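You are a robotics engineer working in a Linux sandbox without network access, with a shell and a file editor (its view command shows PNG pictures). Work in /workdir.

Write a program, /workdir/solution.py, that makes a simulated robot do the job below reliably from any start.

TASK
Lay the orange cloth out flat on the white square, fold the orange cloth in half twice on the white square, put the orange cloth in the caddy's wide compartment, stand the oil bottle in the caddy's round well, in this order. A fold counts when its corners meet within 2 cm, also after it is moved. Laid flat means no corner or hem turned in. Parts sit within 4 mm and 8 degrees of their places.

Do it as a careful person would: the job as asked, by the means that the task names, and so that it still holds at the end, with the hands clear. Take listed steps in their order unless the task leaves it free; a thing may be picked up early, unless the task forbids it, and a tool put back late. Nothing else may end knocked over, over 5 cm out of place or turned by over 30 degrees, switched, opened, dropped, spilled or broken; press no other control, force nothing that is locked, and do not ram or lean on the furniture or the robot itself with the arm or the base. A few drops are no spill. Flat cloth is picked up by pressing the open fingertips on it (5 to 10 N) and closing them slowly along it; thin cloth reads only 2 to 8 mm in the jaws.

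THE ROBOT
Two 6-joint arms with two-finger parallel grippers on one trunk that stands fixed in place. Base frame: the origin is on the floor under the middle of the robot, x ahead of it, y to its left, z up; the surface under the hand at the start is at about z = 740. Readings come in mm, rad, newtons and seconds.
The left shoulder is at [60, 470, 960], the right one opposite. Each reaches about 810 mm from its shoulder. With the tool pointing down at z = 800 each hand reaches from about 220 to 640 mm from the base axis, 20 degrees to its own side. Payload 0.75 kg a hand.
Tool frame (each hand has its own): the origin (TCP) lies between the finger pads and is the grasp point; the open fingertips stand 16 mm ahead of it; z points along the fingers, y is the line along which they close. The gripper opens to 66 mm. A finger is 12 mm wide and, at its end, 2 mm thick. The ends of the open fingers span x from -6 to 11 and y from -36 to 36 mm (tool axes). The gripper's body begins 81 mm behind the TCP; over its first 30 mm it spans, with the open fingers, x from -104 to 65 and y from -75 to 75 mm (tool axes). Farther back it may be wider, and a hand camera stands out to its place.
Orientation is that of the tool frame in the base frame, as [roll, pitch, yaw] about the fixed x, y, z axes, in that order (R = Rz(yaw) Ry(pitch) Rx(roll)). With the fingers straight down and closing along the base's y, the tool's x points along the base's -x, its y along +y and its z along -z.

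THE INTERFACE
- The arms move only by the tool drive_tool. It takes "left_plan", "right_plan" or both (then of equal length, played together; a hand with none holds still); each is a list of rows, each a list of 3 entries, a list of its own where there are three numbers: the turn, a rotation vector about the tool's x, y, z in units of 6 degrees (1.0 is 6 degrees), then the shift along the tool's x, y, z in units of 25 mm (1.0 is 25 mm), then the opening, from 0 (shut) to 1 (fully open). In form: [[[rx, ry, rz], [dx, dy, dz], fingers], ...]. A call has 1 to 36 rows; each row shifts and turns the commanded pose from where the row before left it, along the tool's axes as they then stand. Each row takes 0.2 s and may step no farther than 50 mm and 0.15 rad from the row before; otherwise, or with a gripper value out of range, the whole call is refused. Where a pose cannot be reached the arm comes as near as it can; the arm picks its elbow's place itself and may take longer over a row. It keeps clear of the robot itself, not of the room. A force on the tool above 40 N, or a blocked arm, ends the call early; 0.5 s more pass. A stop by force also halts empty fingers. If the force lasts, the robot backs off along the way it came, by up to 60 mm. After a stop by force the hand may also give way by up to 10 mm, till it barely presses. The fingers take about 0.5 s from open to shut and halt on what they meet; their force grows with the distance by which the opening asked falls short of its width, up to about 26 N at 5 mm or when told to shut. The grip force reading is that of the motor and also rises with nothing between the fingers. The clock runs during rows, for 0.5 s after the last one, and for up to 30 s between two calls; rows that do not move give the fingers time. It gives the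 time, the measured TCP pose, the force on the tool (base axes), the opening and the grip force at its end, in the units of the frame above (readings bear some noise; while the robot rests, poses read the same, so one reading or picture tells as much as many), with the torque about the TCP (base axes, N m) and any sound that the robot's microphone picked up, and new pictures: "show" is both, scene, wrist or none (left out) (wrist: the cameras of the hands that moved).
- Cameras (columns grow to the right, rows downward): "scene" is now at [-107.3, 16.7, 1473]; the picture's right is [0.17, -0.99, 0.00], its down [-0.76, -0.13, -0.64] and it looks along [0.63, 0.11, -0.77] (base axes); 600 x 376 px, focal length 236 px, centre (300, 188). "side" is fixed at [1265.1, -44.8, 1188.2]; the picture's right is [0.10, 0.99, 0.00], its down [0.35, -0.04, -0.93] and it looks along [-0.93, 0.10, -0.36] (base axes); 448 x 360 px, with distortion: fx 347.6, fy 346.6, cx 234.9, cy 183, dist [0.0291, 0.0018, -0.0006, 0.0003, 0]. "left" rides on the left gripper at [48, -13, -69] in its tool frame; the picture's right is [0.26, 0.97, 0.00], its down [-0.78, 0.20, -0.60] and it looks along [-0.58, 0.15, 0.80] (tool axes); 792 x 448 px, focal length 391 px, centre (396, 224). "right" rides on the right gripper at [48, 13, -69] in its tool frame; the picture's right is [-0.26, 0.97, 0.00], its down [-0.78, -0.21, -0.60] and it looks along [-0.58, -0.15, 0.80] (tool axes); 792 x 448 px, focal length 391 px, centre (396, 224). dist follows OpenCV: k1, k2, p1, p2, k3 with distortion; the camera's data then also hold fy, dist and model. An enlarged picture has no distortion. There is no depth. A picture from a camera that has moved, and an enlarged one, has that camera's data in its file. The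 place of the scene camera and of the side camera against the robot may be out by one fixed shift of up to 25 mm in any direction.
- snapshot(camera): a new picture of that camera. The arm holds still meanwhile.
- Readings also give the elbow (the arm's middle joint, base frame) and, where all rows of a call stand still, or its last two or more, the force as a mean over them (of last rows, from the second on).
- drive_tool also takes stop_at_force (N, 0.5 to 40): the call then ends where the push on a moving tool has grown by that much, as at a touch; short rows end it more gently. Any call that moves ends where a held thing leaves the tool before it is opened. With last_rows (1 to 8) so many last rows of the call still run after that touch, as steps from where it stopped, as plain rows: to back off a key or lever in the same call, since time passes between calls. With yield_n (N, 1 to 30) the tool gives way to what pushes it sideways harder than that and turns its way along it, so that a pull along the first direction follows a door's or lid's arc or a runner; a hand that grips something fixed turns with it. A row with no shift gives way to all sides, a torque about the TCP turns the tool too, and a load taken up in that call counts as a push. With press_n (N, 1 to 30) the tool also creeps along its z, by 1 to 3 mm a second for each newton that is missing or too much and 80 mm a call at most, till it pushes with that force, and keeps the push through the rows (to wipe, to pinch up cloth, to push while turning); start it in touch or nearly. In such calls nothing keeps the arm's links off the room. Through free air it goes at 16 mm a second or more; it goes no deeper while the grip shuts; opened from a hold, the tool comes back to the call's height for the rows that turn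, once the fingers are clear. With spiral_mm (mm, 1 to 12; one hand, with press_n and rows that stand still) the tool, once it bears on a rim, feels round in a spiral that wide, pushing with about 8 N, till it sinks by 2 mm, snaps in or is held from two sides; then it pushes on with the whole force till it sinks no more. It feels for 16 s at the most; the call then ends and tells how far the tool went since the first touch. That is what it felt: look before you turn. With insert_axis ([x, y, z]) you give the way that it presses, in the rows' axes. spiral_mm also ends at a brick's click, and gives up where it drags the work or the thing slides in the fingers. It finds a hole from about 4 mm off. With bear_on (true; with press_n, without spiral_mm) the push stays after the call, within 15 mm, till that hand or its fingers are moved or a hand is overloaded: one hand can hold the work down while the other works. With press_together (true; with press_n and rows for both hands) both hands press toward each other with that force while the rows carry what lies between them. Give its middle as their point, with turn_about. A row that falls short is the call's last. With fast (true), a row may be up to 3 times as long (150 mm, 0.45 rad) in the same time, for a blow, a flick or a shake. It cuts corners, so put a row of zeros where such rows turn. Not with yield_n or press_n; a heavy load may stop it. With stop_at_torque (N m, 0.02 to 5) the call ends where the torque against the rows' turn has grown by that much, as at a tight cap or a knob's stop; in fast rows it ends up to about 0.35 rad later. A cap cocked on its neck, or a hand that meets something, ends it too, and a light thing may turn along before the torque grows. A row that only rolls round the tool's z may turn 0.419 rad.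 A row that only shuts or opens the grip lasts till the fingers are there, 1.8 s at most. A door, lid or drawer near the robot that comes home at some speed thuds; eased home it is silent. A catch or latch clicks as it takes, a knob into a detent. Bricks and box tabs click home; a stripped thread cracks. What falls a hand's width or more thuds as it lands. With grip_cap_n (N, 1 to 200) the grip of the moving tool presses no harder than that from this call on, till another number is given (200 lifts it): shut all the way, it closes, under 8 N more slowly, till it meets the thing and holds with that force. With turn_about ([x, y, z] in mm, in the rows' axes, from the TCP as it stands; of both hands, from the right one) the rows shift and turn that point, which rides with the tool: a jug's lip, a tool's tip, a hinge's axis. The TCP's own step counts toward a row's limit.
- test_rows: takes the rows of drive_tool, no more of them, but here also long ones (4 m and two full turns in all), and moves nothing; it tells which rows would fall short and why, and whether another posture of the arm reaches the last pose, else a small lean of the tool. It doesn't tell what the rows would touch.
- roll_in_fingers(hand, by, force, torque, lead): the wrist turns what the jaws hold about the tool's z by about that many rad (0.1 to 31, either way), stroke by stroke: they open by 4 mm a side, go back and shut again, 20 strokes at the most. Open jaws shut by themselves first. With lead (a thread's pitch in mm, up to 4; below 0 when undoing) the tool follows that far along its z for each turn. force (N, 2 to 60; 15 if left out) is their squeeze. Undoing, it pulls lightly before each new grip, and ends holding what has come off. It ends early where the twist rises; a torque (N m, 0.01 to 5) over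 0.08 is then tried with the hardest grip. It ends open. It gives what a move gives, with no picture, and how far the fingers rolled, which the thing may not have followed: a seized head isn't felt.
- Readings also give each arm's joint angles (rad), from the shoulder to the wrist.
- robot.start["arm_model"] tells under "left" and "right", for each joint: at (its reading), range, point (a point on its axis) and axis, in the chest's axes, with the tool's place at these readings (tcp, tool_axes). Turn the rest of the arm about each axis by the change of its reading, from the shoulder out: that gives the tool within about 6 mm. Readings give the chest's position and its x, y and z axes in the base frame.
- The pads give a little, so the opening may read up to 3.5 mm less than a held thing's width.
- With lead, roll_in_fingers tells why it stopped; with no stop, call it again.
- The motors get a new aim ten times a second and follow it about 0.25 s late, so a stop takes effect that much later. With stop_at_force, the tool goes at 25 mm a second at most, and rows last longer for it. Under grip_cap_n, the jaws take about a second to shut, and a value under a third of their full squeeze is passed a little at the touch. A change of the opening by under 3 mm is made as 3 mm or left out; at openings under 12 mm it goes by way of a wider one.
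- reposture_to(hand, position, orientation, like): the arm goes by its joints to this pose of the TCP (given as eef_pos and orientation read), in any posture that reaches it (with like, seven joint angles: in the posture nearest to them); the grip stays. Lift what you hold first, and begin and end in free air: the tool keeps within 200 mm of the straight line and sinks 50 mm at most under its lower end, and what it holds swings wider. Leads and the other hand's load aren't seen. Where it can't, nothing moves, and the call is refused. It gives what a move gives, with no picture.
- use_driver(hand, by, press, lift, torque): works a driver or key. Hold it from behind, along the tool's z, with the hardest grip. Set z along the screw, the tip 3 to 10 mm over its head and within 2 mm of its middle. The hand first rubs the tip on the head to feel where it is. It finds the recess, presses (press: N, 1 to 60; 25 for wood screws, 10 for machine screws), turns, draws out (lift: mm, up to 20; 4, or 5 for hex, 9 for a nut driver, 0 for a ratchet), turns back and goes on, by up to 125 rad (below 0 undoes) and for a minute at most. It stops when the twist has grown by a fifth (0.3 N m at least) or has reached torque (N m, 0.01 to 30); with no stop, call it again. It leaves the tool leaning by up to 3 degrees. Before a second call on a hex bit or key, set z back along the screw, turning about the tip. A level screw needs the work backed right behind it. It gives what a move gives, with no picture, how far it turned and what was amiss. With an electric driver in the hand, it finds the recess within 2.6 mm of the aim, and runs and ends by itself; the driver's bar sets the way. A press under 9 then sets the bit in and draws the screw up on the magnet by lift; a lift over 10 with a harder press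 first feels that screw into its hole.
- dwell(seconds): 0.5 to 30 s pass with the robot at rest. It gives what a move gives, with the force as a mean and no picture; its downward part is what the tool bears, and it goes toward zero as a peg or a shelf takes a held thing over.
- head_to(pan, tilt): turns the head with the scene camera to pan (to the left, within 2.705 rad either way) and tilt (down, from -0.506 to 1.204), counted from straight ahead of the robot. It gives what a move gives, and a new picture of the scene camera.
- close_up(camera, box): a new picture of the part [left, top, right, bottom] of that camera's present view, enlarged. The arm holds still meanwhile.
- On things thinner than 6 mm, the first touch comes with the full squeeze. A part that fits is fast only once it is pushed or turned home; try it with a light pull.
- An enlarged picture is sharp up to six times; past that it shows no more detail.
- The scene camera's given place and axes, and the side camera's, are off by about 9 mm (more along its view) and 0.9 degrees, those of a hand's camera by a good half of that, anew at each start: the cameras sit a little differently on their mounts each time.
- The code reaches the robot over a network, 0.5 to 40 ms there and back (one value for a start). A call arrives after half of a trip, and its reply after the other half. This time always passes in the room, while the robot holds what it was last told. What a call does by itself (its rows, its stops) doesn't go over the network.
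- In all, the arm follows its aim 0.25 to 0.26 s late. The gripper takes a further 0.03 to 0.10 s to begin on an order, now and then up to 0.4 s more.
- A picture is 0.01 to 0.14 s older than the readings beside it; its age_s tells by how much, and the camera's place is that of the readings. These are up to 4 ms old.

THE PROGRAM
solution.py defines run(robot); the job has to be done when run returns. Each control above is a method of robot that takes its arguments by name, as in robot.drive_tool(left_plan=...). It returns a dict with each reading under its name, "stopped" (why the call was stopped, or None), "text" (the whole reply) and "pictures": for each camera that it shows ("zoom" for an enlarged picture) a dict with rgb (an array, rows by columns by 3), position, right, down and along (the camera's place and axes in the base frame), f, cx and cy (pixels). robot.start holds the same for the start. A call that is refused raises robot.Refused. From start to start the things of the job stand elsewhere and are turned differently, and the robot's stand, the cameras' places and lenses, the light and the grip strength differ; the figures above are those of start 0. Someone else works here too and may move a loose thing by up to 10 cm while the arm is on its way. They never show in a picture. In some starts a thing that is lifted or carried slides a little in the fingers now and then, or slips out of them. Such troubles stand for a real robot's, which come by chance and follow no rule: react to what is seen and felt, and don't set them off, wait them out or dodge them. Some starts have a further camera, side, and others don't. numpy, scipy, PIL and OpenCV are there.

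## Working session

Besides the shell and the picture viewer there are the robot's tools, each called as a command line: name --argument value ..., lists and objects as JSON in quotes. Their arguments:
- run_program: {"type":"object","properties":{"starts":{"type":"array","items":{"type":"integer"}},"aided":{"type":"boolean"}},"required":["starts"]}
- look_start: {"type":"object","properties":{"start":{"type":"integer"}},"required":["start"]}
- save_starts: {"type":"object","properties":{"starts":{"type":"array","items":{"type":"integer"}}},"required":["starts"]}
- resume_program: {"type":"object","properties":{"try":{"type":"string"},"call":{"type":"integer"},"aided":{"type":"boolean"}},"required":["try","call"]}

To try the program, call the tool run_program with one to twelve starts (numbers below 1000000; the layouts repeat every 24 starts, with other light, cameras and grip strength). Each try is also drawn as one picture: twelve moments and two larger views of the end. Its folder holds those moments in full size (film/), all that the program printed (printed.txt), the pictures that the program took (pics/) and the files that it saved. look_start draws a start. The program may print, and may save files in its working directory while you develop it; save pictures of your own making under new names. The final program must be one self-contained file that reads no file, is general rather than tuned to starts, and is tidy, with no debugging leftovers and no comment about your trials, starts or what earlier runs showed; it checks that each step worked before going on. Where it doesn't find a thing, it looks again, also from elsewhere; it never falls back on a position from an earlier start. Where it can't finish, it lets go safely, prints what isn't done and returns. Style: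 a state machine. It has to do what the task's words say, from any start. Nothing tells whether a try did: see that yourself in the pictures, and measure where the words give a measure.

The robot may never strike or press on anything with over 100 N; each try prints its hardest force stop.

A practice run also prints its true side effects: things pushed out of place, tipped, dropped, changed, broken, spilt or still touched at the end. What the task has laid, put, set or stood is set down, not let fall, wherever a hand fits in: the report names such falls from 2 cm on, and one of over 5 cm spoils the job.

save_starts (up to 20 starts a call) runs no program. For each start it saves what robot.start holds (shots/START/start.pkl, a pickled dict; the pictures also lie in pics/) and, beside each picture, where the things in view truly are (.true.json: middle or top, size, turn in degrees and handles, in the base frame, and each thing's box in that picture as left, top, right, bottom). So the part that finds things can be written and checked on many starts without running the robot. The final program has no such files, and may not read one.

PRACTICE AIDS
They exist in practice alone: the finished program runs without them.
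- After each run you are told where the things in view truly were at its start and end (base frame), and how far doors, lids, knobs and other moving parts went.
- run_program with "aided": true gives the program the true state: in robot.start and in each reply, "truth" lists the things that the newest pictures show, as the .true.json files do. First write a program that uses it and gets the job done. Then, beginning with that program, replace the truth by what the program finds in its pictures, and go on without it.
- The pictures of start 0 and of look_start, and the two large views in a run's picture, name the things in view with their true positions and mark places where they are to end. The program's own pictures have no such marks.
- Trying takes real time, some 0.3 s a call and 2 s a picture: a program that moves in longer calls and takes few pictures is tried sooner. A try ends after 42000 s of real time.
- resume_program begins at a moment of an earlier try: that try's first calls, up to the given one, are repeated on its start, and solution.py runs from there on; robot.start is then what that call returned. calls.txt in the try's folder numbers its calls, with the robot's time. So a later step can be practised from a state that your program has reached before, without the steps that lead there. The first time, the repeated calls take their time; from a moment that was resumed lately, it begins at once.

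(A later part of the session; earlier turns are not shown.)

```bash
cd /workdir; cat src/base.py src/vision.py
```

```text
"""Lay a cloth flat, fold it twice, put it in a caddy and stand a bottle in the caddy's well.

Lengths are in mm and angles in rad, in the base frame. A pose is (tip, axes): the point between
the fingertips and the tool's axes as columns.
"""
import collections
import copy
import re

import cv2
import numpy as np
from scipy import ndimage, optimize
from scipy.spatial.transform import Rotation

HANDS = ("left", "right")
SIDE = {"left": 1.0, "right": -1.0}
OTHER = {"left": "right", "right": "left"}
SHOULDER = {hand: np.array([60.0, 470.0 * SIDE[hand], 960.0]) for hand in HANDS}
UPPER_ARM, FOREARM, WRIST_TO_TIP, TCP_TO_TIP = 305.9, 300.0, 216.0, 16.0
WRIST_REACH, TIP_REACH = 586.0, 772.0
LOWEST_ELBOW = (302.0, 47.0)
FRICTION = np.array([1.5, 3.3, 5.9, 3.2, 2.8, 3.1]) / 1000
LOADED_FRICTION = np.array([0.0, 9.7, 0.0, 0.0, 0.0, 0.0]) / 1000
SAG = np.array([0.0, 20.2, 12.9, 0.0, 0.0, 0.0]) / 1000
COMPLIANCE = np.array([0.0, 2.2, 3.0, 0.0, 12.0, 0.0]) / 1e6  # rad per N mm
REVERSAL = np.array([1.0, 3.0, 3.0, 3.0, 3.0, 3.0]) / 1000
FULL_OPEN = 66.0
FINGER_CORNERS = np.array([[8.3, -33.8, 0.0], [8.3, 33.8, 0.0]])
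STAND_FRONT, STAND_TOP = 208.0, 833.0
UP = np.array([0.0, 0.0, 1.0])

TABLE = 740.0
TABLE_FRONT, TABLE_RIGHT = 300.0, 550.0  # from the middle of the white square
SQUARE = 380.0
CLOTH = 300.0
CADDY_TOP, CADDY_FLOOR = TABLE + 40.0, TABLE + 6.0
COMPARTMENT = np.array([196.0, 190.0])
WELL, WELL_TO_COMPARTMENT = 41.5, 126.5
BOTTLE, BOTTLE_HEIGHT, CAP, CAP_HEIGHT = 40.0, 114.0, 23.5, 16.0


# ---------------------------------------------------------------- geometry

def norm(v):
    return float(np.linalg.norm(v))


def unit(v):
    return np.asarray(v, float) / (norm(v) + 1e-12)


def heading(angle):
    return np.array([np.cos(angle), np.sin(angle)])


def bearing(v):
    return float(np.arctan2(v[1], v[0]))


def wrapped(angle, period=2 * np.pi):
    return (angle + period / 2) % period - period / 2


def cross2(a, b):
    return a[..., 0] * b[..., 1] - a[..., 1] * b[..., 0]


def turned(points, angle):
    c, s = np.cos(angle), np.sin(angle)
    return np.asarray(points, float) @ np.array([[c, s], [-s, c]])


def raised(points, z):
    points = np.asarray(points, float)[..., :2]
    return np.concatenate([points, np.full_like(points[..., :1], z)], -1)


def rectangle(middle, size, yaw=0.0):
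    return middle[:2] + turned(np.array([[-0.5, -0.5], [0.5, -0.5], [0.5, 0.5], [-0.5, 0.5]]) * size, yaw)


def spin(vector):
    return cv2.Rodrigues(np.asarray(vector, float))[0]


def attitude(yaw=0.0, tilt=0.0):
    """Tool axes with the fingers down, leaning by tilt toward the heading yaw; the jaws close level."""
    return spin(UP * yaw) @ spin([0.0, -tilt, 0.0]) @ np.diag([-1.0, 1.0, -1.0])


# ---------------------------------------------------------------- the arms

def radial(hand, point):
    return bearing(np.asarray(point)[:2] - SHOULDER[hand][:2])


def extension(hand, tip, axes):
    """How far the arm is stretched; low poses count for more, since the elbow stays above the shoulder."""
    wrist = tip - WRIST_TO_TIP * axes[:, 2] - SHOULDER[hand]
    from_elbow = np.hypot(max(norm(wrist[:2]) - LOWEST_ELBOW[0], 0.0), min(wrist[2] - LOWEST_ELBOW[1], 0.0))
    return max(norm(wrist), WRIST_REACH + from_elbow - (FOREARM - 8.0))


def joint_lines(hand, tip, axes):
    """A point on each joint's axis, and the axis, with the elbow up."""
    shoulder, wrist = SHOULDER[hand], tip - WRIST_TO_TIP * axes[:, 2]
    along, length = unit(wrist - shoulder), norm(wrist - shoulder)
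    across = unit(np.cross(UP, along))
    foot = (UPPER_ARM ** 2 - FOREARM ** 2 + length ** 2) / (2 * length)
    elbow = shoulder + foot * along + np.sqrt(max(UPPER_ARM ** 2 - foot ** 2, 0.0)) * np.cross(along, across)
    forearm = unit(wrist - elbow)
    return ([shoulder, shoulder, elbow, wrist, wrist, wrist],
            [UP, across, across, forearm, unit(np.cross(forearm, axes[:, 2])), axes[:, 2]])


def wrist_bend(hand, tip, axes):
    """How far the tool is bent down from the forearm's line; at zero the wrist locks."""
    _, lines = joint_lines(hand, tip, axes)
    return float(np.arctan2(np.cross(lines[3], axes[:, 2]) @ lines[1], lines[3] @ axes[:, 2]))


def wrist_roll(hand, tip, axes):
    """The angle of the last joint, which can't pass half a turn."""
    bend = joint_lines(hand, tip, axes)[1][4]
    return float(np.arctan2(np.cross(axes[:, 1], bend) @ axes[:, 2], bend @ axes[:, 1]))


def swing_and_twist(hand, before, after):
    """The swing of the tool's z and the twist about it from one pose to another, the way round that the wrist can go."""
    normal = np.cross(before[1][:, 2], after[1][:, 2])
    swing = unit(normal) * np.arctan2(norm(normal), before[1][:, 2] @ after[1][:, 2])
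    swung = spin(swing) @ before[1]
    twist = bearing(swung.T @ after[1][:, 0])
    roll = wrist_roll(hand, *before)
    roll += wrapped(wrist_roll(hand, after[0], swung) - roll) - twist
    return swing, twist + 2 * np.pi * np.round(roll / (2 * np.pi))


def displaced(lines, offsets, tip, axes):
    """The pose after each joint has turned by its offset."""
    for point, axis, angle in list(zip(*lines, offsets))[::-1]:
        turn = spin(axis * angle)
        tip, axes = point + turn @ (tip - point), turn @ axes
    return tip, axes


def within_reach(hand, tip, axes):
    """The axes, leant away from the shoulder or toward it just as far as the arm needs."""
    across = raised(heading(radial(hand, tip) + np.pi / 2), 0.0)
    for _ in range(180):
        if extension(hand, tip, axes) <= WRIST_REACH:
            break
        axes = spin(-0.01 * across) @ axes
    for _ in range(90):
        back = spin(0.01 * across) @ axes
        if wrist_bend(hand, tip, axes) >= 0.3 or extension(hand, tip, back) > WRIST_REACH:
            break
        axes = back
    return axes


def lean_from(partner, place, yaw):
    """The tilt that keeps a hand's body clear of the other hand."""
    if partner is None:
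        return 0.0
    toward = partner[:2] - place[:2]
    return float(heading(yaw) @ unit(toward) * np.interp(norm(toward), [220.0, 310.0], [0.45, 0.0]))


def level_attitude(hand, tip, yaw, partner=None):
    """The most upright (yaw, tilt) with level jaws, as near to yaw as the arm reaches; or None."""
    outward = radial(hand, tip)
    wanted = wrapped(yaw - outward, np.pi)
    for share in np.linspace(1.0, 0.0, 11):
        swing = wanted * share
        for tilt in np.arange(max(0.0, lean_from(partner, tip, outward + swing)), 0.81, 0.02):
            if extension(hand, tip, attitude(outward + swing, tilt)) <= WRIST_REACH - 3:
                if abs(np.sin(swing)) * np.sin(tilt) < 0.3:
                    return outward + swing, tilt
                break
    return None


def joint_turns(lines, before, after):
    """How far each joint turns on a short way between two poses."""
    effect = np.array([np.append(np.cross(axis, after[0] - point), 200 * axis) for point, axis in zip(*lines)]).T
    change = np.append(after[0] - before[0], 200 * Rotation.from_matrix(after[1] @ before[1].T).as_rotvec())
    return np.linalg.solve(effect.T @ effect + 25 * np.eye(6), effect.T @ change)


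def levers(lines, place):
    """For each joint, the lever of a downward force at this place."""
    return np.array([axis @ np.cross(place - point, -UP) for point, axis in zip(*lines)])


def joint_lag(lines, tip, axes, trend, push):
    """How far each joint rests from its command: by weight, by friction against its trend (-1 to 1) and by a push down."""
    load = levers(lines, tip - 120 * axes[:, 2]) / 500
    return SAG * load - trend * (FRICTION + LOADED_FRICTION * load) - push * COMPLIANCE * levers(lines, tip)


class Arms:
    """Drives both hands to true poses, allowing for the joints' offsets, sag and friction."""

    def __init__(self, robot):
        self.robot = robot
        self.last = robot.start
        self.offsets = {hand: np.zeros(6) for hand in HANDS}
        self.trend = {hand: np.zeros(6) for hand in HANDS}
        self.opening = {hand: self.width(hand) if self.width(hand) > 12 else 0.0 for hand in HANDS}
        self.sent, self.aims = {}, {}
        for hand in HANDS:
            self.take_over(hand)

    def take_over(self, hand):
        """Rows are relative to the robot's own command; this makes that command known, as after a stop."""
        tip, axes = self.pose(hand)
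        self.trend[hand] = np.zeros(6)
        for retreat in (0.0, 20.0):
            self.aims[hand] = tip + retreat * unit(SHOULDER[hand] - tip), axes
            self.sent[hand] = sent_tip, sent_axes = self.command(hand, self.aims[hand], self.trend[hand], 0.0)
            try:
                self.last = self.robot.reposture_to(
                    hand=hand, position=(sent_tip - TCP_TO_TIP * sent_axes[:, 2]).tolist(),
                    orientation=Rotation.from_matrix(sent_axes).as_euler("xyz").tolist(), like=self.last[hand + "_joint angles"])
                return
            except self.robot.Refused:
                continue
        self.sent[hand], self.aims[hand] = self.reading(hand), self.pose(hand)

    def command(self, hand, pose, trend, push):
        """What the robot has to be told for the tool to come to rest in this true pose."""
        lines = joint_lines(hand, *pose)
        return displaced(lines, -self.offsets[hand] - joint_lag(lines, *pose, trend, push), *pose)

    def reading(self, hand):
        axes = Rotation.from_euler("xyz", self.last[hand + "_orientation"]).as_matrix()
        return np.array(self.last[hand + "_eef_pos"]) + TCP_TO_TIP * axes[:, 2], axes

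    def pose(self, hand):
        reading = self.reading(hand)
        return displaced(joint_lines(hand, *reading), self.offsets[hand], *reading)

    def aim(self, hand):
        return self.aims[hand]

    def miss(self, hand):
        return self.pose(hand)[0] - self.aims[hand][0]

    def width(self, hand):
        return self.last[hand + "_grip_width"]

    def rows(self, hand, track):
        """The rows for a track, the command and trend that they end with, and whether they fell behind."""
        rows, behind = [], False
        (tip, axes), before, trend = self.sent[hand], self.aims[hand], self.trend[hand]
        for *wanted, opening, push in track:
            lines = joint_lines(hand, *wanted)
            trend = np.clip(trend + joint_turns(lines, before, wanted) / REVERSAL, -1, 1)
            if push:
                trend[1:3] = np.sign(levers(lines, wanted[0])[1:3])
            new_tip, new_axes = self.command(hand, wanted, trend, push)
            shift = axes.T @ (new_tip - TCP_TO_TIP * new_axes[:, 2] - tip + TCP_TO_TIP * axes[:, 2])
            turn = Rotation.from_matrix(axes.T @ new_axes).as_rotvec()
            behind = norm(shift) > 50.0 or norm(turn) > 0.152
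            shift = shift * min(1.0, 49.5 / (norm(shift) + 1e-9)) * (norm(shift) > 0.02)
            turn = turn * min(1.0, 0.148 / (norm(turn) + 1e-9)) * (norm(turn) > 1e-4)
            rows.append([(np.degrees(turn) / 6).tolist(), (shift / 25).tolist(),
                         float(np.clip(opening / FULL_OPEN, 0, 1))])
            new_axes = axes @ spin(turn)
            tip, axes = tip + axes @ shift + TCP_TO_TIP * (new_axes[:, 2] - axes[:, 2]), new_axes
            before = wanted
        return rows, (tip, axes), trend, behind

    def play(self, tracks, through_slips=True, **options):
        """Plays a (tip, axes, opening, downward push) for each row and hand. False if something cut it short.

        Thin cloth that settles in the jaws reads like a slip, so the caller checks whether it is really gone.
        """
        count = len(next(iter(tracks.values())))
        first, spare = 0, 3
        while first < count:
            plans = {hand: self.rows(hand, track[first:first + 36]) for hand, track in tracks.items()}
            if spare and count - first < 36 and any(plan[3] for plan in plans.values()):
                tracks = {hand: track + track[-1:] for hand, track in tracks.items()}
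                count, spare = count + 1, spare - 1
                continue
            self.last = self.robot.drive_tool(**{hand + "_plan": plans[hand][0] for hand in plans}, **options)
            stopped = self.last["stopped"] or ""
            cut = bool(stopped) or "out of reach" in self.last["text"]
            for hand, (rows, end, trend, _) in plans.items():
                self.sent[hand], self.trend[hand], self.opening[hand] = end, trend, rows[-1][2] * FULL_OPEN
                self.aims[hand] = tracks[hand][first + len(rows) - 1][:2]
            for hand in HANDS if cut else ():
                self.take_over(hand)
            slip = re.search(r"row (\d+).*left the tool", stopped)
            if cut and not (slip and through_slips):
                return False
            first += int(slip.group(1)) if slip else 36
        return True

    def move(self, paths, speed=220.0, push=0.0, **options):
        """Moves hands together through equally many waypoints (tip, axes, opening); None keeps a value."""
        now = {hand: (*self.aim(hand), self.opening[hand]) for hand in paths}
        tracks = {hand: [] for hand in paths}
        for points in zip(*paths.values()):
            goals, turns, count = {}, {}, 1.0
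            for hand, point in zip(paths, points):
                tip, axes, opening = (old if new is None else new
                                      for old, new in zip(now[hand], (*point, None, None)))
                tip = tip - unit(tip - SHOULDER[hand]) * max(0.0, norm(tip - SHOULDER[hand]) - TIP_REACH)
                goals[hand] = (tip, within_reach(hand, tip, axes), opening)
                turns[hand] = swing_and_twist(hand, now[hand][:2], goals[hand][:2])
                count = max(count, norm(tip - now[hand][0]) / (0.2 * speed), norm(np.append(*turns[hand])) / 0.135)
            for share in np.linspace(0, 1, int(np.ceil(count - 1e-6)) + 1)[1:]:
                for hand in paths:
                    tip = now[hand][0] + share * (goals[hand][0] - now[hand][0])
                    swing, twist = turns[hand]
                    axes = within_reach(hand, tip, spin(share * swing) @ now[hand][1] @ spin(share * twist * UP))
                    opening = goals[hand][2]
                    if opening > 12:
                        opening = max(12.0, now[hand][2] + share * (opening - now[hand][2]))
                    tracks[hand].append((tip, axes, opening, push))
            now = goals
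        return self.play(tracks, **options)

    def rest(self, hands, rows=1, **options):
        return self.play({hand: [(*self.aim(hand), self.opening[hand], 0.0)] * rows for hand in hands}, **options)


# ---------------------------------------------------------------- pictures

class View:
    """A picture with the place and axes of its camera."""

    def __init__(self, picture):
        self.rgb = np.asarray(picture["rgb"], np.float32)
        self.position = np.array(picture["position"], float)
        u, _, vt = np.linalg.svd(np.column_stack([picture[k] for k in ("right", "down", "along")]))
        self.axes = u @ vt
        self.f = float(picture["f"])
        self.centre = np.array([picture["cx"], picture["cy"]], float) - 0.5
        self.size = np.array(self.rgb.shape[1::-1])

    def placed(self, position, axes):
        other = copy.copy(self)
        other.position, other.axes = position, axes
        return other

    def project(self, points):
        local = (np.asarray(points, float) - self.position) @ self.axes
        return self.centre + self.f * local[..., :2] / np.maximum(local[..., 2:], 1.0)

    def rays(self, pixels):
        flat = (np.asarray(pixels, float) - self.centre) / self.f
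        return np.concatenate([flat, np.ones_like(flat[..., :1])], -1) @ self.axes.T

    def on_plane(self, pixels, z):
        rays = self.rays(pixels)
        return self.position[:2] + rays[..., :2] * (z - self.position[2]) / np.minimum(rays[..., 2:], -1e-3)

    def inside(self, pixels, margin=0):
        return np.all((pixels >= margin) & (pixels <= self.size - 1 - margin), -1)

    def clear_of_stand(self, pixels):
        return self.on_plane(pixels, STAND_TOP)[..., 0] > STAND_FRONT

    def region(self, corners):
        """The pixels that a flat convex outline covers."""
        corners = np.asarray(corners, float)
        rim = np.concatenate([np.linspace(a, b, 20) for a, b in zip(corners, np.roll(corners, -1, 0))])
        rim = rim[(rim - self.position) @ self.axes[:, 2] > 20]
        mask = np.zeros(self.rgb.shape[:2], np.uint8)
        if len(rim) > 2:
            cv2.fillConvexPoly(mask, cv2.convexHull(np.round(self.project(rim)).astype(np.int32)), 1)
        return mask > 0


def sample(image, pixels):
    pixels = np.asarray(pixels, float)
    return ndimage.map_coordinates(image, [pixels[..., 1], pixels[..., 0]], order=1, mode="nearest")


def warmth(rgb):
    return (rgb[..., 0] - rgb[..., 2]) / (rgb[..., 0] + rgb[..., 2] + 6.0)


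def square_rim(view, middle, slack=90.0, z=TABLE):
    """Pixels on the border between the white square and the wood."""
    rgb = cv2.GaussianBlur(view.rgb, (0, 0), 1.0)
    warm, blue = warmth(rgb), rgb[..., 2]
    core = view.region(raised(rectangle(middle, SQUARE - 120), z))
    if core.sum() < 200:
        return np.zeros((0, 2))
    level = np.percentile(blue[core], 85)
    white = np.median(warm[core & (blue > 0.8 * level)])
    around = view.region(raised(rectangle(middle, SQUARE + 250), z)) & (warm > white + 0.05) & (blue > 0.3 * level)
    if around.sum() < 200:
        return np.zeros((0, 2))
    wood = np.median(warm[around])
    pale = (warm < (white + wood) / 2) & (blue > 0.45 * level)
    labels, count = ndimage.label(cv2.morphologyEx(pale.astype(np.uint8), cv2.MORPH_OPEN, np.ones((5, 5))))
    mask = labels == 1 + np.argmax(np.bincount(labels[core], minlength=count + 2)[1:])
    outlines, _ = cv2.findContours(mask.astype(np.uint8), cv2.RETR_EXTERNAL, cv2.CHAIN_APPROX_NONE)
    if not outlines:
        return np.zeros((0, 2))
    pixels = max(outlines, key=len)[::4, 0].astype(float)
    near_rim = np.abs(np.abs(view.on_plane(pixels, z) - middle[:2]).max(1) - SQUARE / 2) < slack
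    pixels = pixels[view.inside(pixels, 8) & near_rim & view.clear_of_stand(pixels)]
    soft = cv2.GaussianBlur(mask.astype(np.float32), (0, 0), 3.0)
    outward = -np.stack([sample(np.gradient(soft, axis=a), pixels) for a in (1, 0)], -1)
    outward /= np.linalg.norm(outward, axis=1, keepdims=True) + 1e-9
    steps = np.linspace(-4, 4, 33)
    profile = sample(blue, pixels[:, None] + steps[:, None] * outward[:, None])
    share = (profile - profile[:, -1:]) / np.maximum(profile[:, :1] - profile[:, -1:], 1.0)
    edge = pixels + outward * (np.clip(share, 0, 1).mean(1, keepdims=True) - 0.5) * 8.25
    beyond = sample(warm, pixels + 6 * outward)
    good = (np.abs(beyond - wood) < 0.6 * (wood - white)) & (profile[:, -1] > 0.3 * profile[:, 0])
    return edge[good & (profile[:, -1] < 0.92 * profile[:, 0])]


def rim_misfit(view, pixels, middle, yaw, z=TABLE):
    """How many pixels each rim point lies off the nearest side of the square."""
    local = turned(view.on_plane(pixels, z) - middle[:2], -yaw)
    side = np.argmax(np.stack([-local[:, 1], local[:, 0], local[:, 1], -local[:, 0]]), 0)
    corners = raised(rectangle(middle, SQUARE, yaw), z) - view.position
    normals = np.cross(corners, np.roll(corners, -1, 0))
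    normals /= np.linalg.norm((normals @ view.axes)[:, :2], axis=1, keepdims=True)
    return view.f * np.sum(view.rays(pixels) * normals[side], 1)


def rough_square(view):
    """The middle of the square from its far and side edges (the robot may hide the near one), or None."""
    step = 5.0
    grid = np.stack(np.meshgrid(np.arange(150, 950, step), np.arange(-500, 500, step), indexing="ij"), -1)
    pixels = view.project(raised(grid, TABLE))
    blue = np.log(sample(view.rgb[..., 2], pixels) + 10)
    half, contrasts = SQUARE / 2 / step, []
    for size, outward in (((4, 56), (1, 0)), ((56, 4), (0, 1)), ((56, 4), (0, -1))):
        band = ndimage.uniform_filter(blue, size, mode="nearest")
        inner, outer = (ndimage.shift(band, -np.multiply(outward, half + d), order=0, mode="nearest") for d in (-3, 3))
        contrasts.append(np.minimum(inner - outer, 0.8))
    score = np.min(contrasts, 0) + 0.2 * np.mean(contrasts, 0)
    best = np.unravel_index(np.argmax(score), score.shape)
    return grid[best] if np.min(contrasts, 0)[best] > 0.06 else None


def finger_corners(views):
    """The pixels of the open fingertips' top corners, from what stays dark in all of a hand's pictures."""
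    grey = np.max([view.rgb.mean(2) for view in views], 0)
    rows, columns = np.indices(grey.shape)
    corners = []
    for expected in views[0].project(FINGER_CORNERS):
        window = np.hypot(columns - expected[0], rows - expected[1]) < 85
        dark = window & (grey < 0.45 * np.percentile(grey[window], 80))
        labels, count = ndimage.label(cv2.morphologyEx(dark.astype(np.uint8), cv2.MORPH_OPEN, np.ones((3, 3))))
        if not count:
            return None
        pixels = np.argwhere(labels == 1 + np.argmax(np.bincount(labels.ravel())[1:]))[:, ::-1]
        height = pixels @ unit((0.5 * np.sign(views[0].centre[0] - expected[0]), -1))
        corners.append(pixels[height > height.max() - 1.5].mean(0))
        if norm(corners[-1] - expected) > 75:
            return None
    return np.array(corners)


def robust_fit(misfit, spread, start=None, scales=(20.0, 3.0, 0.7)):
    """Least squares that shrugs off stray points; spread is how far each unknown is expected to stray."""
    x = np.zeros(len(spread)) if start is None else start
    for scale in scales:
        def residuals(x):
            off = misfit(x)
            return np.concatenate([np.sign(off) * scale * np.sqrt(np.log1p((off / scale) ** 2)), x / spread])
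        x = optimize.least_squares(residuals, x, x_scale=spread, method="lm", max_nfev=25 * len(x), ftol=1e-4).x
    return x


class Eyes:
    """Takes pictures and gives them the true places of their cameras."""

    CAMERA_SPREAD = np.array([12.0, 12.0, 16.0, 0.015, 0.015, 0.015])
    ARM_SPREAD = np.array([0.02, 0.008, 0.008, 0.06, 0.03, 0.05, 5.0, 5.0, 5.0, 0.01, 0.01, 0.01])

    def __init__(self, robot, arms):
        self.robot, self.arms = robot, arms
        self.whole = None
        self.mount = {hand: np.zeros(6) for hand in HANDS}

    def turn_head(self, pan, tilt):
        self.arms.last = self.robot.head_to(pan=pan, tilt=tilt)
        self.whole = View(self.arms.last["pictures"]["scene"])

    def scene(self, points):
        """A close-up of the scene camera that takes in these points."""
        pixels = self.whole.project(points)
        low = np.clip(np.floor(pixels.min(0)), 0, self.whole.size - 20)
        high = np.clip(np.ceil(pixels.max(0)), low + 20, self.whole.size)
        reply = self.robot.close_up(camera="scene", box=[int(v) for v in (*low, *high)])
        return View(reply["pictures"]["zoom"]).placed(self.whole.position, self.whole.axes)

    def raw_wrist(self, hand):
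        """The hand's picture of the last call, with the camera's place in the tool frame and the read pose."""
        view = View(self.arms.last["pictures"][hand])
        tip, axes = self.arms.reading(hand)
        local = view.placed(axes.T @ (view.position - tip), axes.T @ view.axes)
        return local, (tip, axes), joint_lines(hand, tip, axes)

    @staticmethod
    def mounted(local, mount):
        return local.placed(local.position + mount[:3], spin(mount[3:]) @ local.axes)

    def true_wrist(self, shot, errors):
        local, pose, lines = shot
        local = self.mounted(local, errors[6:])
        tip, axes = displaced(lines, errors[:6], *pose)
        return local.placed(tip + axes @ local.position, axes @ local.axes)

    def wrist(self, hand):
        return self.true_wrist(self.raw_wrist(hand), np.concatenate([self.arms.offsets[hand], self.mount[hand]]))

    def calibrate(self, middle, scene, shots):
        """Fits the square's place, the joints' offsets and the cameras' mounts to the square's rim.

        Gives the square's middle, or None if the pictures don't agree.
        """
        fingers = {hand: finger_corners([shot[0] for shot in shots[hand]]) for hand in HANDS}
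        spread = np.concatenate([[100.0, 100.0, 0.1], self.CAMERA_SPREAD, self.ARM_SPREAD, self.ARM_SPREAD])

        def unpack(x):
            errors = dict(zip(HANDS, (x[9:21], x[21:33])))
            views = [scene.placed(scene.position + x[3:6], spin(x[6:9]) @ scene.axes)]
            views += [self.true_wrist(shot, errors[hand]) for hand in HANDS for shot in shots[hand]]
            return middle + x[:2], x[2], errors, views

        def misfit(x):
            centre, yaw, errors, views = unpack(x)
            parts = [rim_misfit(view, rim, centre, yaw) * (2.0 if view is views[0] else 0.4)
                     for view, rim in zip(views, rims)]
            for hand in HANDS:
                if fingers[hand] is not None:
                    seen = self.mounted(shots[hand][0][0], errors[hand][6:]).project(FINGER_CORNERS)
                    parts.append(np.repeat((seen - fingers[hand]).ravel() * 0.15, 16))
            return np.concatenate(parts)

        x = np.zeros(len(spread))
        for slack, scales in ((90.0, (20.0, 3.0)), (25.0, (3.0, 0.7))):
            centre, _, _, views = unpack(x)
            rims = [square_rim(view, centre, slack) for view in views]
            x = robust_fit(misfit, spread, x, scales)
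        centre, yaw, errors, views = unpack(x)
        fits = [len(rim) > 40 and np.median(np.abs(rim_misfit(view, rim, centre, yaw))) < 2.0
                for view, rim in zip(views, rims)]
        good = [sum(fits[1:1 + len(shots["left"])]), sum(fits[1 + len(shots["left"]):])]
        if not fits[0] or min(good) < 3:
            return None
        self.whole = self.whole.placed(views[0].position, views[0].axes)
        for hand in HANDS:
            self.arms.offsets[hand], self.mount[hand] = errors[hand][:6], errors[hand][6:]
        return centre
```

```bash
cd /workdir; cat src/cloth.py src/things.py src/grip.py
```

```text
# ---------------------------------------------------------------- the cloth's outline

def fitted_line(points):
    direction, point = cv2.fitLine(points.astype(np.float32), cv2.DIST_HUBER, 2, 0.01, 0.01).reshape(2, 2).astype(float)
    return point, direction


def crossing(first, second, least=0.5):
    """Where two lines (point, direction) cross, or None if they are nearly parallel."""
    (p, a), (q, b) = first, second
    return p + a * cross2(q - p, b) / cross2(a, b) if abs(cross2(a, b)) > least else None


class Outline:
    """The cloth's silhouette on the table, counter-clockwise in steps of 2 mm, with its tips."""

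    STEP = 2.0

    def __init__(self, points):
        if np.sum(cross2(points, np.roll(points, -1, 0))) < 0:
            points = points[::-1]
        closed = np.vstack([points, points[:1]])
        run = np.concatenate([[0], np.cumsum(np.linalg.norm(np.diff(closed, axis=0), axis=1))])
        marks = np.arange(0, run[-1], self.STEP)
        self.points = np.column_stack([np.interp(marks, run, closed[:, k]) for k in (0, 1)])
        self.contour = self.points.astype(np.float32)
        moments = cv2.moments(self.contour)
        self.area = moments["m00"]
        self.middle = np.array([moments["m10"], moments["m01"]]) / max(self.area, 1.0)
        self.tips = self.find_tips()

    def depth(self, point):
        """How far inside the outline a point lies."""
        return cv2.pointPolygonTest(self.contour, (float(point[0]), float(point[1])), True)

    def edge_from(self, index, way):
        """A point on the edge that leaves this place, the edge's direction and how far it runs straight."""
        ahead = self.points[(index + way * np.arange(min(170, len(self.points) // 2))) % len(self.points)]
        run = 10
        while run < len(ahead) - 1:
            chord = unit(ahead[run + 1] - ahead[2])
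            if np.abs(cross2(ahead[2:run + 1] - ahead[2], chord)).max() > 2.5 + 0.02 * run:
                break
            run += 1
        part = ahead[3:int(np.clip(0.7 * run, 10, 25))]
        direction = np.linalg.svd(part - part.mean(0))[2][0]
        return part.mean(0), direction * np.sign(direction @ (part[-1] - part[0])), run * self.STEP

    def find_tips(self):
        if len(self.points) < 60:
            return []
        before, after = self.points - np.roll(self.points, 8, 0), np.roll(self.points, -8, 0) - self.points
        bend = np.arctan2(cross2(before, after), np.sum(before * after, 1))
        bend = ndimage.gaussian_filter1d(bend, 1.0, mode="wrap")
        tips = []
        for index in np.flatnonzero((bend == ndimage.maximum_filter1d(bend, 13, mode="wrap")) & (bend > 0.4)):
            (p, a, run_a), (q, b, run_b) = self.edge_from(index, 1), self.edge_from(index, -1)
            angle = np.arctan2(cross2(a, b), a @ b) % (2 * np.pi)
            place = self.points[index]
            if 0.3 < angle < 2.6:
                meeting = p + a * cross2(q - p, b) / cross2(a, b)
                place = place + (meeting - place) * min(1.0, 4.0 / (norm(meeting - place) + 1e-9))
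                tips.append(Tip(place, turned(a, angle / 2), angle, (run_a, run_b), norm(meeting - self.points[index])))
        return tips

    def corner_near(self, place):
        """Where the edges beside a corner would meet if nothing were turned in."""
        index = int(np.argmin(np.linalg.norm(self.points - place, axis=1)))
        corner = crossing(*(fitted_line(self.points[(index + way * np.arange(15, 45)) % len(self.points)]) for way in (1, -1)))
        return corner if corner is not None and norm(corner - place) < 25 else place

    def cut_at(self, corner, inward):
        """How deep a corner is cut off: by the gap to where it should be, and by how blunt it is."""
        near = self.points[np.linalg.norm(self.points - corner, axis=1) < 90] - corner
        if len(near) < 5:
            return 90.0, 90.0
        along, across = near @ inward, cross2(inward, near)
        return along.min(), np.ptp(across[along < along.min() + 7]) / 2 - 6

    def farthest(self, scores):
        """The tip at the point with the highest score, or a blunt stand-in for one."""
        place = self.points[np.argmax(scores)]
        near = [tip for tip in self.tips if norm(tip.place - place) < 14]
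        return max(near, key=lambda tip: tip.cornerness) if near else Tip(place, unit(self.middle - place))


class Sheet:
    """An outline taken as four-sided. Corners run near right, far right, far left, near left."""

    def __init__(self, outline):
        points = outline.points
        box = cv2.boxPoints(cv2.minAreaRect(outline.contour))
        yaw = wrapped(bearing(box[1] - box[0]), np.pi / 2)
        scores = [points @ heading(yaw + (k - 1.5) * np.pi / 2) for k in range(4)]
        self.tips = [outline.farthest(score) for score in scores]
        ends = [int(np.argmax(score)) for score in scores]
        lines, self.waviness = [], []
        for first, last in zip(ends, ends[1:] + ends[:1]):
            side = np.roll(points, -first, 0)[:max((last - first) % len(points), 6)]
            side = side[len(side) // 6:-(len(side) // 6)]
            lines.append(fitted_line(side))
            self.waviness.append(float(np.abs(cross2(side - lines[-1][0], lines[-1][1])).max()))
        frame = [crossing(line, before) for line, before in zip(lines, lines[-1:] + lines[:-1])]
        frame = np.array([points[end] if corner is None else corner for corner, end in zip(frame, ends)])
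        self.fill = outline.area / max(cv2.contourArea(frame.astype(np.float32)), 1.0)
        self.corners = np.array([outline.corner_near(corner) for corner in frame])
        edges = np.roll(self.corners, -1, 0) - self.corners
        self.sides = np.linalg.norm(edges, axis=1)
        self.inward = [unit(unit(ahead) - unit(behind)) for ahead, behind in zip(edges, np.roll(edges, 1, 0))]
        self.gaps, bluntness = np.array([outline.cut_at(*pair) for pair in zip(self.corners, self.inward)]).T
        self.cuts = np.maximum(bluntness, self.gaps - 3.5)
        self.middle = self.corners.mean(0)
        self.yaw = bearing(edges[0] - edges[2] + turned(edges[1] - edges[3], -np.pi / 2))


class Tip:
    """A convex bend of the outline."""

    def __init__(self, place, inward, angle=2.4, runs=(0, 0), bluntness=10.0):
        self.place, self.inward, self.angle = place, inward, angle
        # Where a fold crosses a hem the outline is obtuse, so a sharper tip is likely one of the cloth's corners.
        self.cornerness = float(np.interp(np.degrees(angle), [20, 45, 80, 96, 110], [0.5, 0.75, 1.0, 1.0, 0.05])
                                * np.interp(min(runs), [20, 45], [0.6, 1.0])
                                * np.interp(bluntness * np.sin(angle / 2), [3, 10], [1.0, 0.5]))


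def corner_odds(view, outline, tip):
    """The log odds that a tip of crumpled cloth is a corner: it is sharp, sticks out and lies too flat to cast a shadow.

    Tips on the far side are often just the crests of folds.
    """
    light = np.log(view.rgb[..., 0] + 6)
    beside = np.array([tip.place + run * turned(tip.inward, way * tip.angle / 2) + 3.5 * turned(tip.inward, way * (tip.angle + np.pi) / 2)
                       for run in range(2, 26, 2) for way in (1, -1)])
    close, clear = (sample(light, view.project(raised(points, TABLE)))
                    for points in (beside, beside + 1.2 * (beside - tip.place - 10 * tip.inward)))
    shadow = np.clip(np.median(clear) - np.percentile(close, 20), 0.0, 0.6)
    prominence = norm(tip.place - outline.middle) / np.linalg.norm(outline.points - outline.middle, axis=1).max()
    return (1.75 * prominence + tip.inward @ [1.6, -1.0] - 5.7 * max(tip.angle - 1.66, 0.0)
            + 0.57 * outline.depth(tip.place) - 3.2 * shadow)


def orange_outline(view, square, z=TABLE + 1.5, left_limit=SQUARE / 2 + 28):
    """The largest orange patch on the table to the right of the caddy, or None."""
    rgb = cv2.GaussianBlur(view.rgb, (0, 0), 0.7)
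    pixels = np.stack(np.indices(rgb.shape[:2])[::-1], -1)
    offset = view.on_plane(pixels, z) - square
    table = (offset[..., 0] > -TABLE_FRONT - 12) & (offset[..., 0] < 380) & (offset[..., 1] > -TABLE_RIGHT - 5) & (offset[..., 1] < left_limit)
    logs = np.log(rgb + 6)
    red, yellow, light = logs[..., 0] - logs[..., 1], logs[..., 0] - logs[..., 2], logs[..., 0]
    from_square = np.abs(offset).max(-1) - SQUARE / 2
    bare = table & (from_square > 10) & view.clear_of_stand(pixels)
    if bare.sum() < 500:
        return None
    bare &= np.abs(yellow - np.percentile(yellow[bare], 35)) < 0.12
    red, yellow, light = (value - np.median(value[bare]) for value in (red, yellow, light))
    orange = np.maximum(red / 0.075, yellow / 0.26)
    core = table & (orange > 1.3) & (light > -0.3)
    if core.sum() < 100:
        return None
    shadow = np.interp(-light, [0.15, 0.5, 1.0], [0.0, 1.8, 4.0])
    level = np.median(orange[core])
    mask = table & (orange > np.where(from_square < -2, 0.12 * level - 0.3 + 0.5 * shadow, min(1.0, 0.38 * level) + shadow))
    mask = cv2.morphologyEx(mask.astype(np.uint8), cv2.MORPH_CLOSE, np.ones((3, 3)))
    labels, count = ndimage.label(cv2.morphologyEx(mask, cv2.MORPH_OPEN, np.ones((2, 2)), anchor=(0, 0)))
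    if not count:
        return None
    patch = labels == 1 + np.argmax(np.bincount(labels[core], minlength=count + 1)[1:])
    patch = (ndimage.binary_dilation(patch, iterations=2) & (mask > 0)).astype(np.uint8)
    patch = cv2.morphologyEx(patch, cv2.MORPH_CLOSE, cv2.getStructuringElement(cv2.MORPH_ELLIPSE, (13, 13)))
    contour = max(cv2.findContours(patch, cv2.RETR_EXTERNAL, cv2.CHAIN_APPROX_NONE)[0], key=len)
    points = view.on_plane(ndimage.gaussian_filter1d(contour[:, 0].astype(float), 1.0, axis=0, mode="wrap"), z)
    if len(points) < 60:
        return None
    outline = Outline(points)
    return outline if outline.area > 0.08 * CLOTH ** 2 else None


# ---------------------------------------------------------------- the caddy and the bottle

def arc(radius, z, middle, width, count=16):
    angles = middle + np.linspace(-width / 2, width / 2, count, endpoint=width < 6)
    return raised(radius * heading(angles).T, z)


def edge_contrast(view, image, edge, places, gap):
    """For each place, how much higher the image is inside each point of edge(gap) than outside it."""
    inner, outer = (sample(image, view.project(raised(places, 0.0)[..., None, :] + edge(d))) for d in (-gap, gap))
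    return inner - outer


def best_place(score, around, reach):
    """The place within reach where score(places, gap) peaks, searched ever finer, and its score."""
    peak = 0.0
    for step, gap in ((2.5, 3.0), (0.7, 1.6), (0.2, 0.9)):
        marks = np.arange(-reach, reach + step / 2, step)
        places = around + np.stack(np.meshgrid(marks, marks), -1).reshape(-1, 2)
        scores = score(places, gap)
        around, reach, peak = places[np.argmax(scores)], 2 * step, max(peak, scores.max())
    return around, peak


def find_well(view, around, reach):
    """The middle of the well's rim: a round hole, darker than the wood all round it."""
    rgb = cv2.GaussianBlur(view.rgb, (0, 0), 0.8)
    dark = -np.log(rgb[..., 1] + 10)

    def score(places, gap):
        contrast = edge_contrast(view, dark, lambda d: arc(WELL / 2 + d, CADDY_TOP, 0.0, 2 * np.pi, 24), places, gap)
        return np.clip(contrast, -0.5, 0.5).mean(1) if gap > 2 else np.clip(contrast, -0.5, 0.9).mean(1)

    place, peak = best_place(score, around, reach)
    return place if peak > 0.33 else None


def caddy_yaw(view, well):
    """The heading from the compartment to the well, from the compartment's rim."""
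    light = np.log(cv2.GaussianBlur(view.rgb[..., 1], (0, 0), 0.8) + 10)
    along = np.linspace(-0.45, 0.45, 30)

    def contrast(yaw):
        total = 0.0
        for middle, outward in (((COMPARTMENT[0] / 2, 0), (1, 0)), ((0, COMPARTMENT[1] / 2), (0, 1)),
                                ((0, -COMPARTMENT[1] / 2), (0, -1))):
            edge = np.add(middle, along[:, None] * turned(outward, np.pi / 2) * COMPARTMENT) - [WELL_TO_COMPARTMENT, 0]
            inner, outer = (sample(light, view.project(raised(well + turned(edge + d * np.array(outward), yaw), CADDY_TOP)))
                            for d in (-2.5, 2.5))
            total += np.clip(outer - inner, -0.3, 0.3).mean()
        return total

    yaws = np.arange(-0.8, 0.8, 0.01)
    return float(yaws[np.argmax(ndimage.uniform_filter1d([contrast(yaw) for yaw in yaws], 3))])


def find_bottle(view, around, reach, foot=TABLE, with_body=True):
    """Where the bottle stands, from the outlines of its grey cap and its brown body."""
    rgb = cv2.GaussianBlur(view.rgb, (0, 0), 0.8)
    colour = rgb[..., 0] - rgb[..., 2]
    grey = np.interp(colour / max(np.percentile(colour, 75), 10.0), [0.15, 0.6], [1.0, 0.0])
    brown = np.interp(warmth(rgb), [0.35, 0.6], [0.0, 1.0])
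    away = bearing(around - view.position[:2])

    def cap(d):
        return np.vstack([arc(CAP / 2 + d, foot + BOTTLE_HEIGHT, away, np.pi),
                          arc(CAP / 2 + d, foot + BOTTLE_HEIGHT - CAP_HEIGHT, away + np.pi, np.pi)])

    def body(d):
        return np.vstack([arc(BOTTLE / 2 + d, foot + height, away, np.pi, 2) for height in (4, 10, 16, 22, 28, 80)])

    def score(places, gap):
        fit = edge_contrast(view, grey, cap, places, gap).mean(1)
        return np.sqrt(np.maximum(fit, 0) * np.maximum(edge_contrast(view, brown, body, places, gap).mean(1), 0)) if with_body else fit

    place, peak = best_place(score, around, reach)
    return place if peak > 0.45 else None


class BottleGrip:
    """Where the bottle's foot is in the tool frame, and how the hand's camera corrects the well's place."""

    def __init__(self, offset, tilt, well_error):
        self.offset, self.tilt, self.well_error = offset, tilt, well_error

    def foot(self, tip, axes):
        return tip + axes @ self.offset

    def pose(self, foot, lean):
        axes = attitude(radial("left", foot), self.tilt + lean)
        return foot - axes @ self.offset, axes
```

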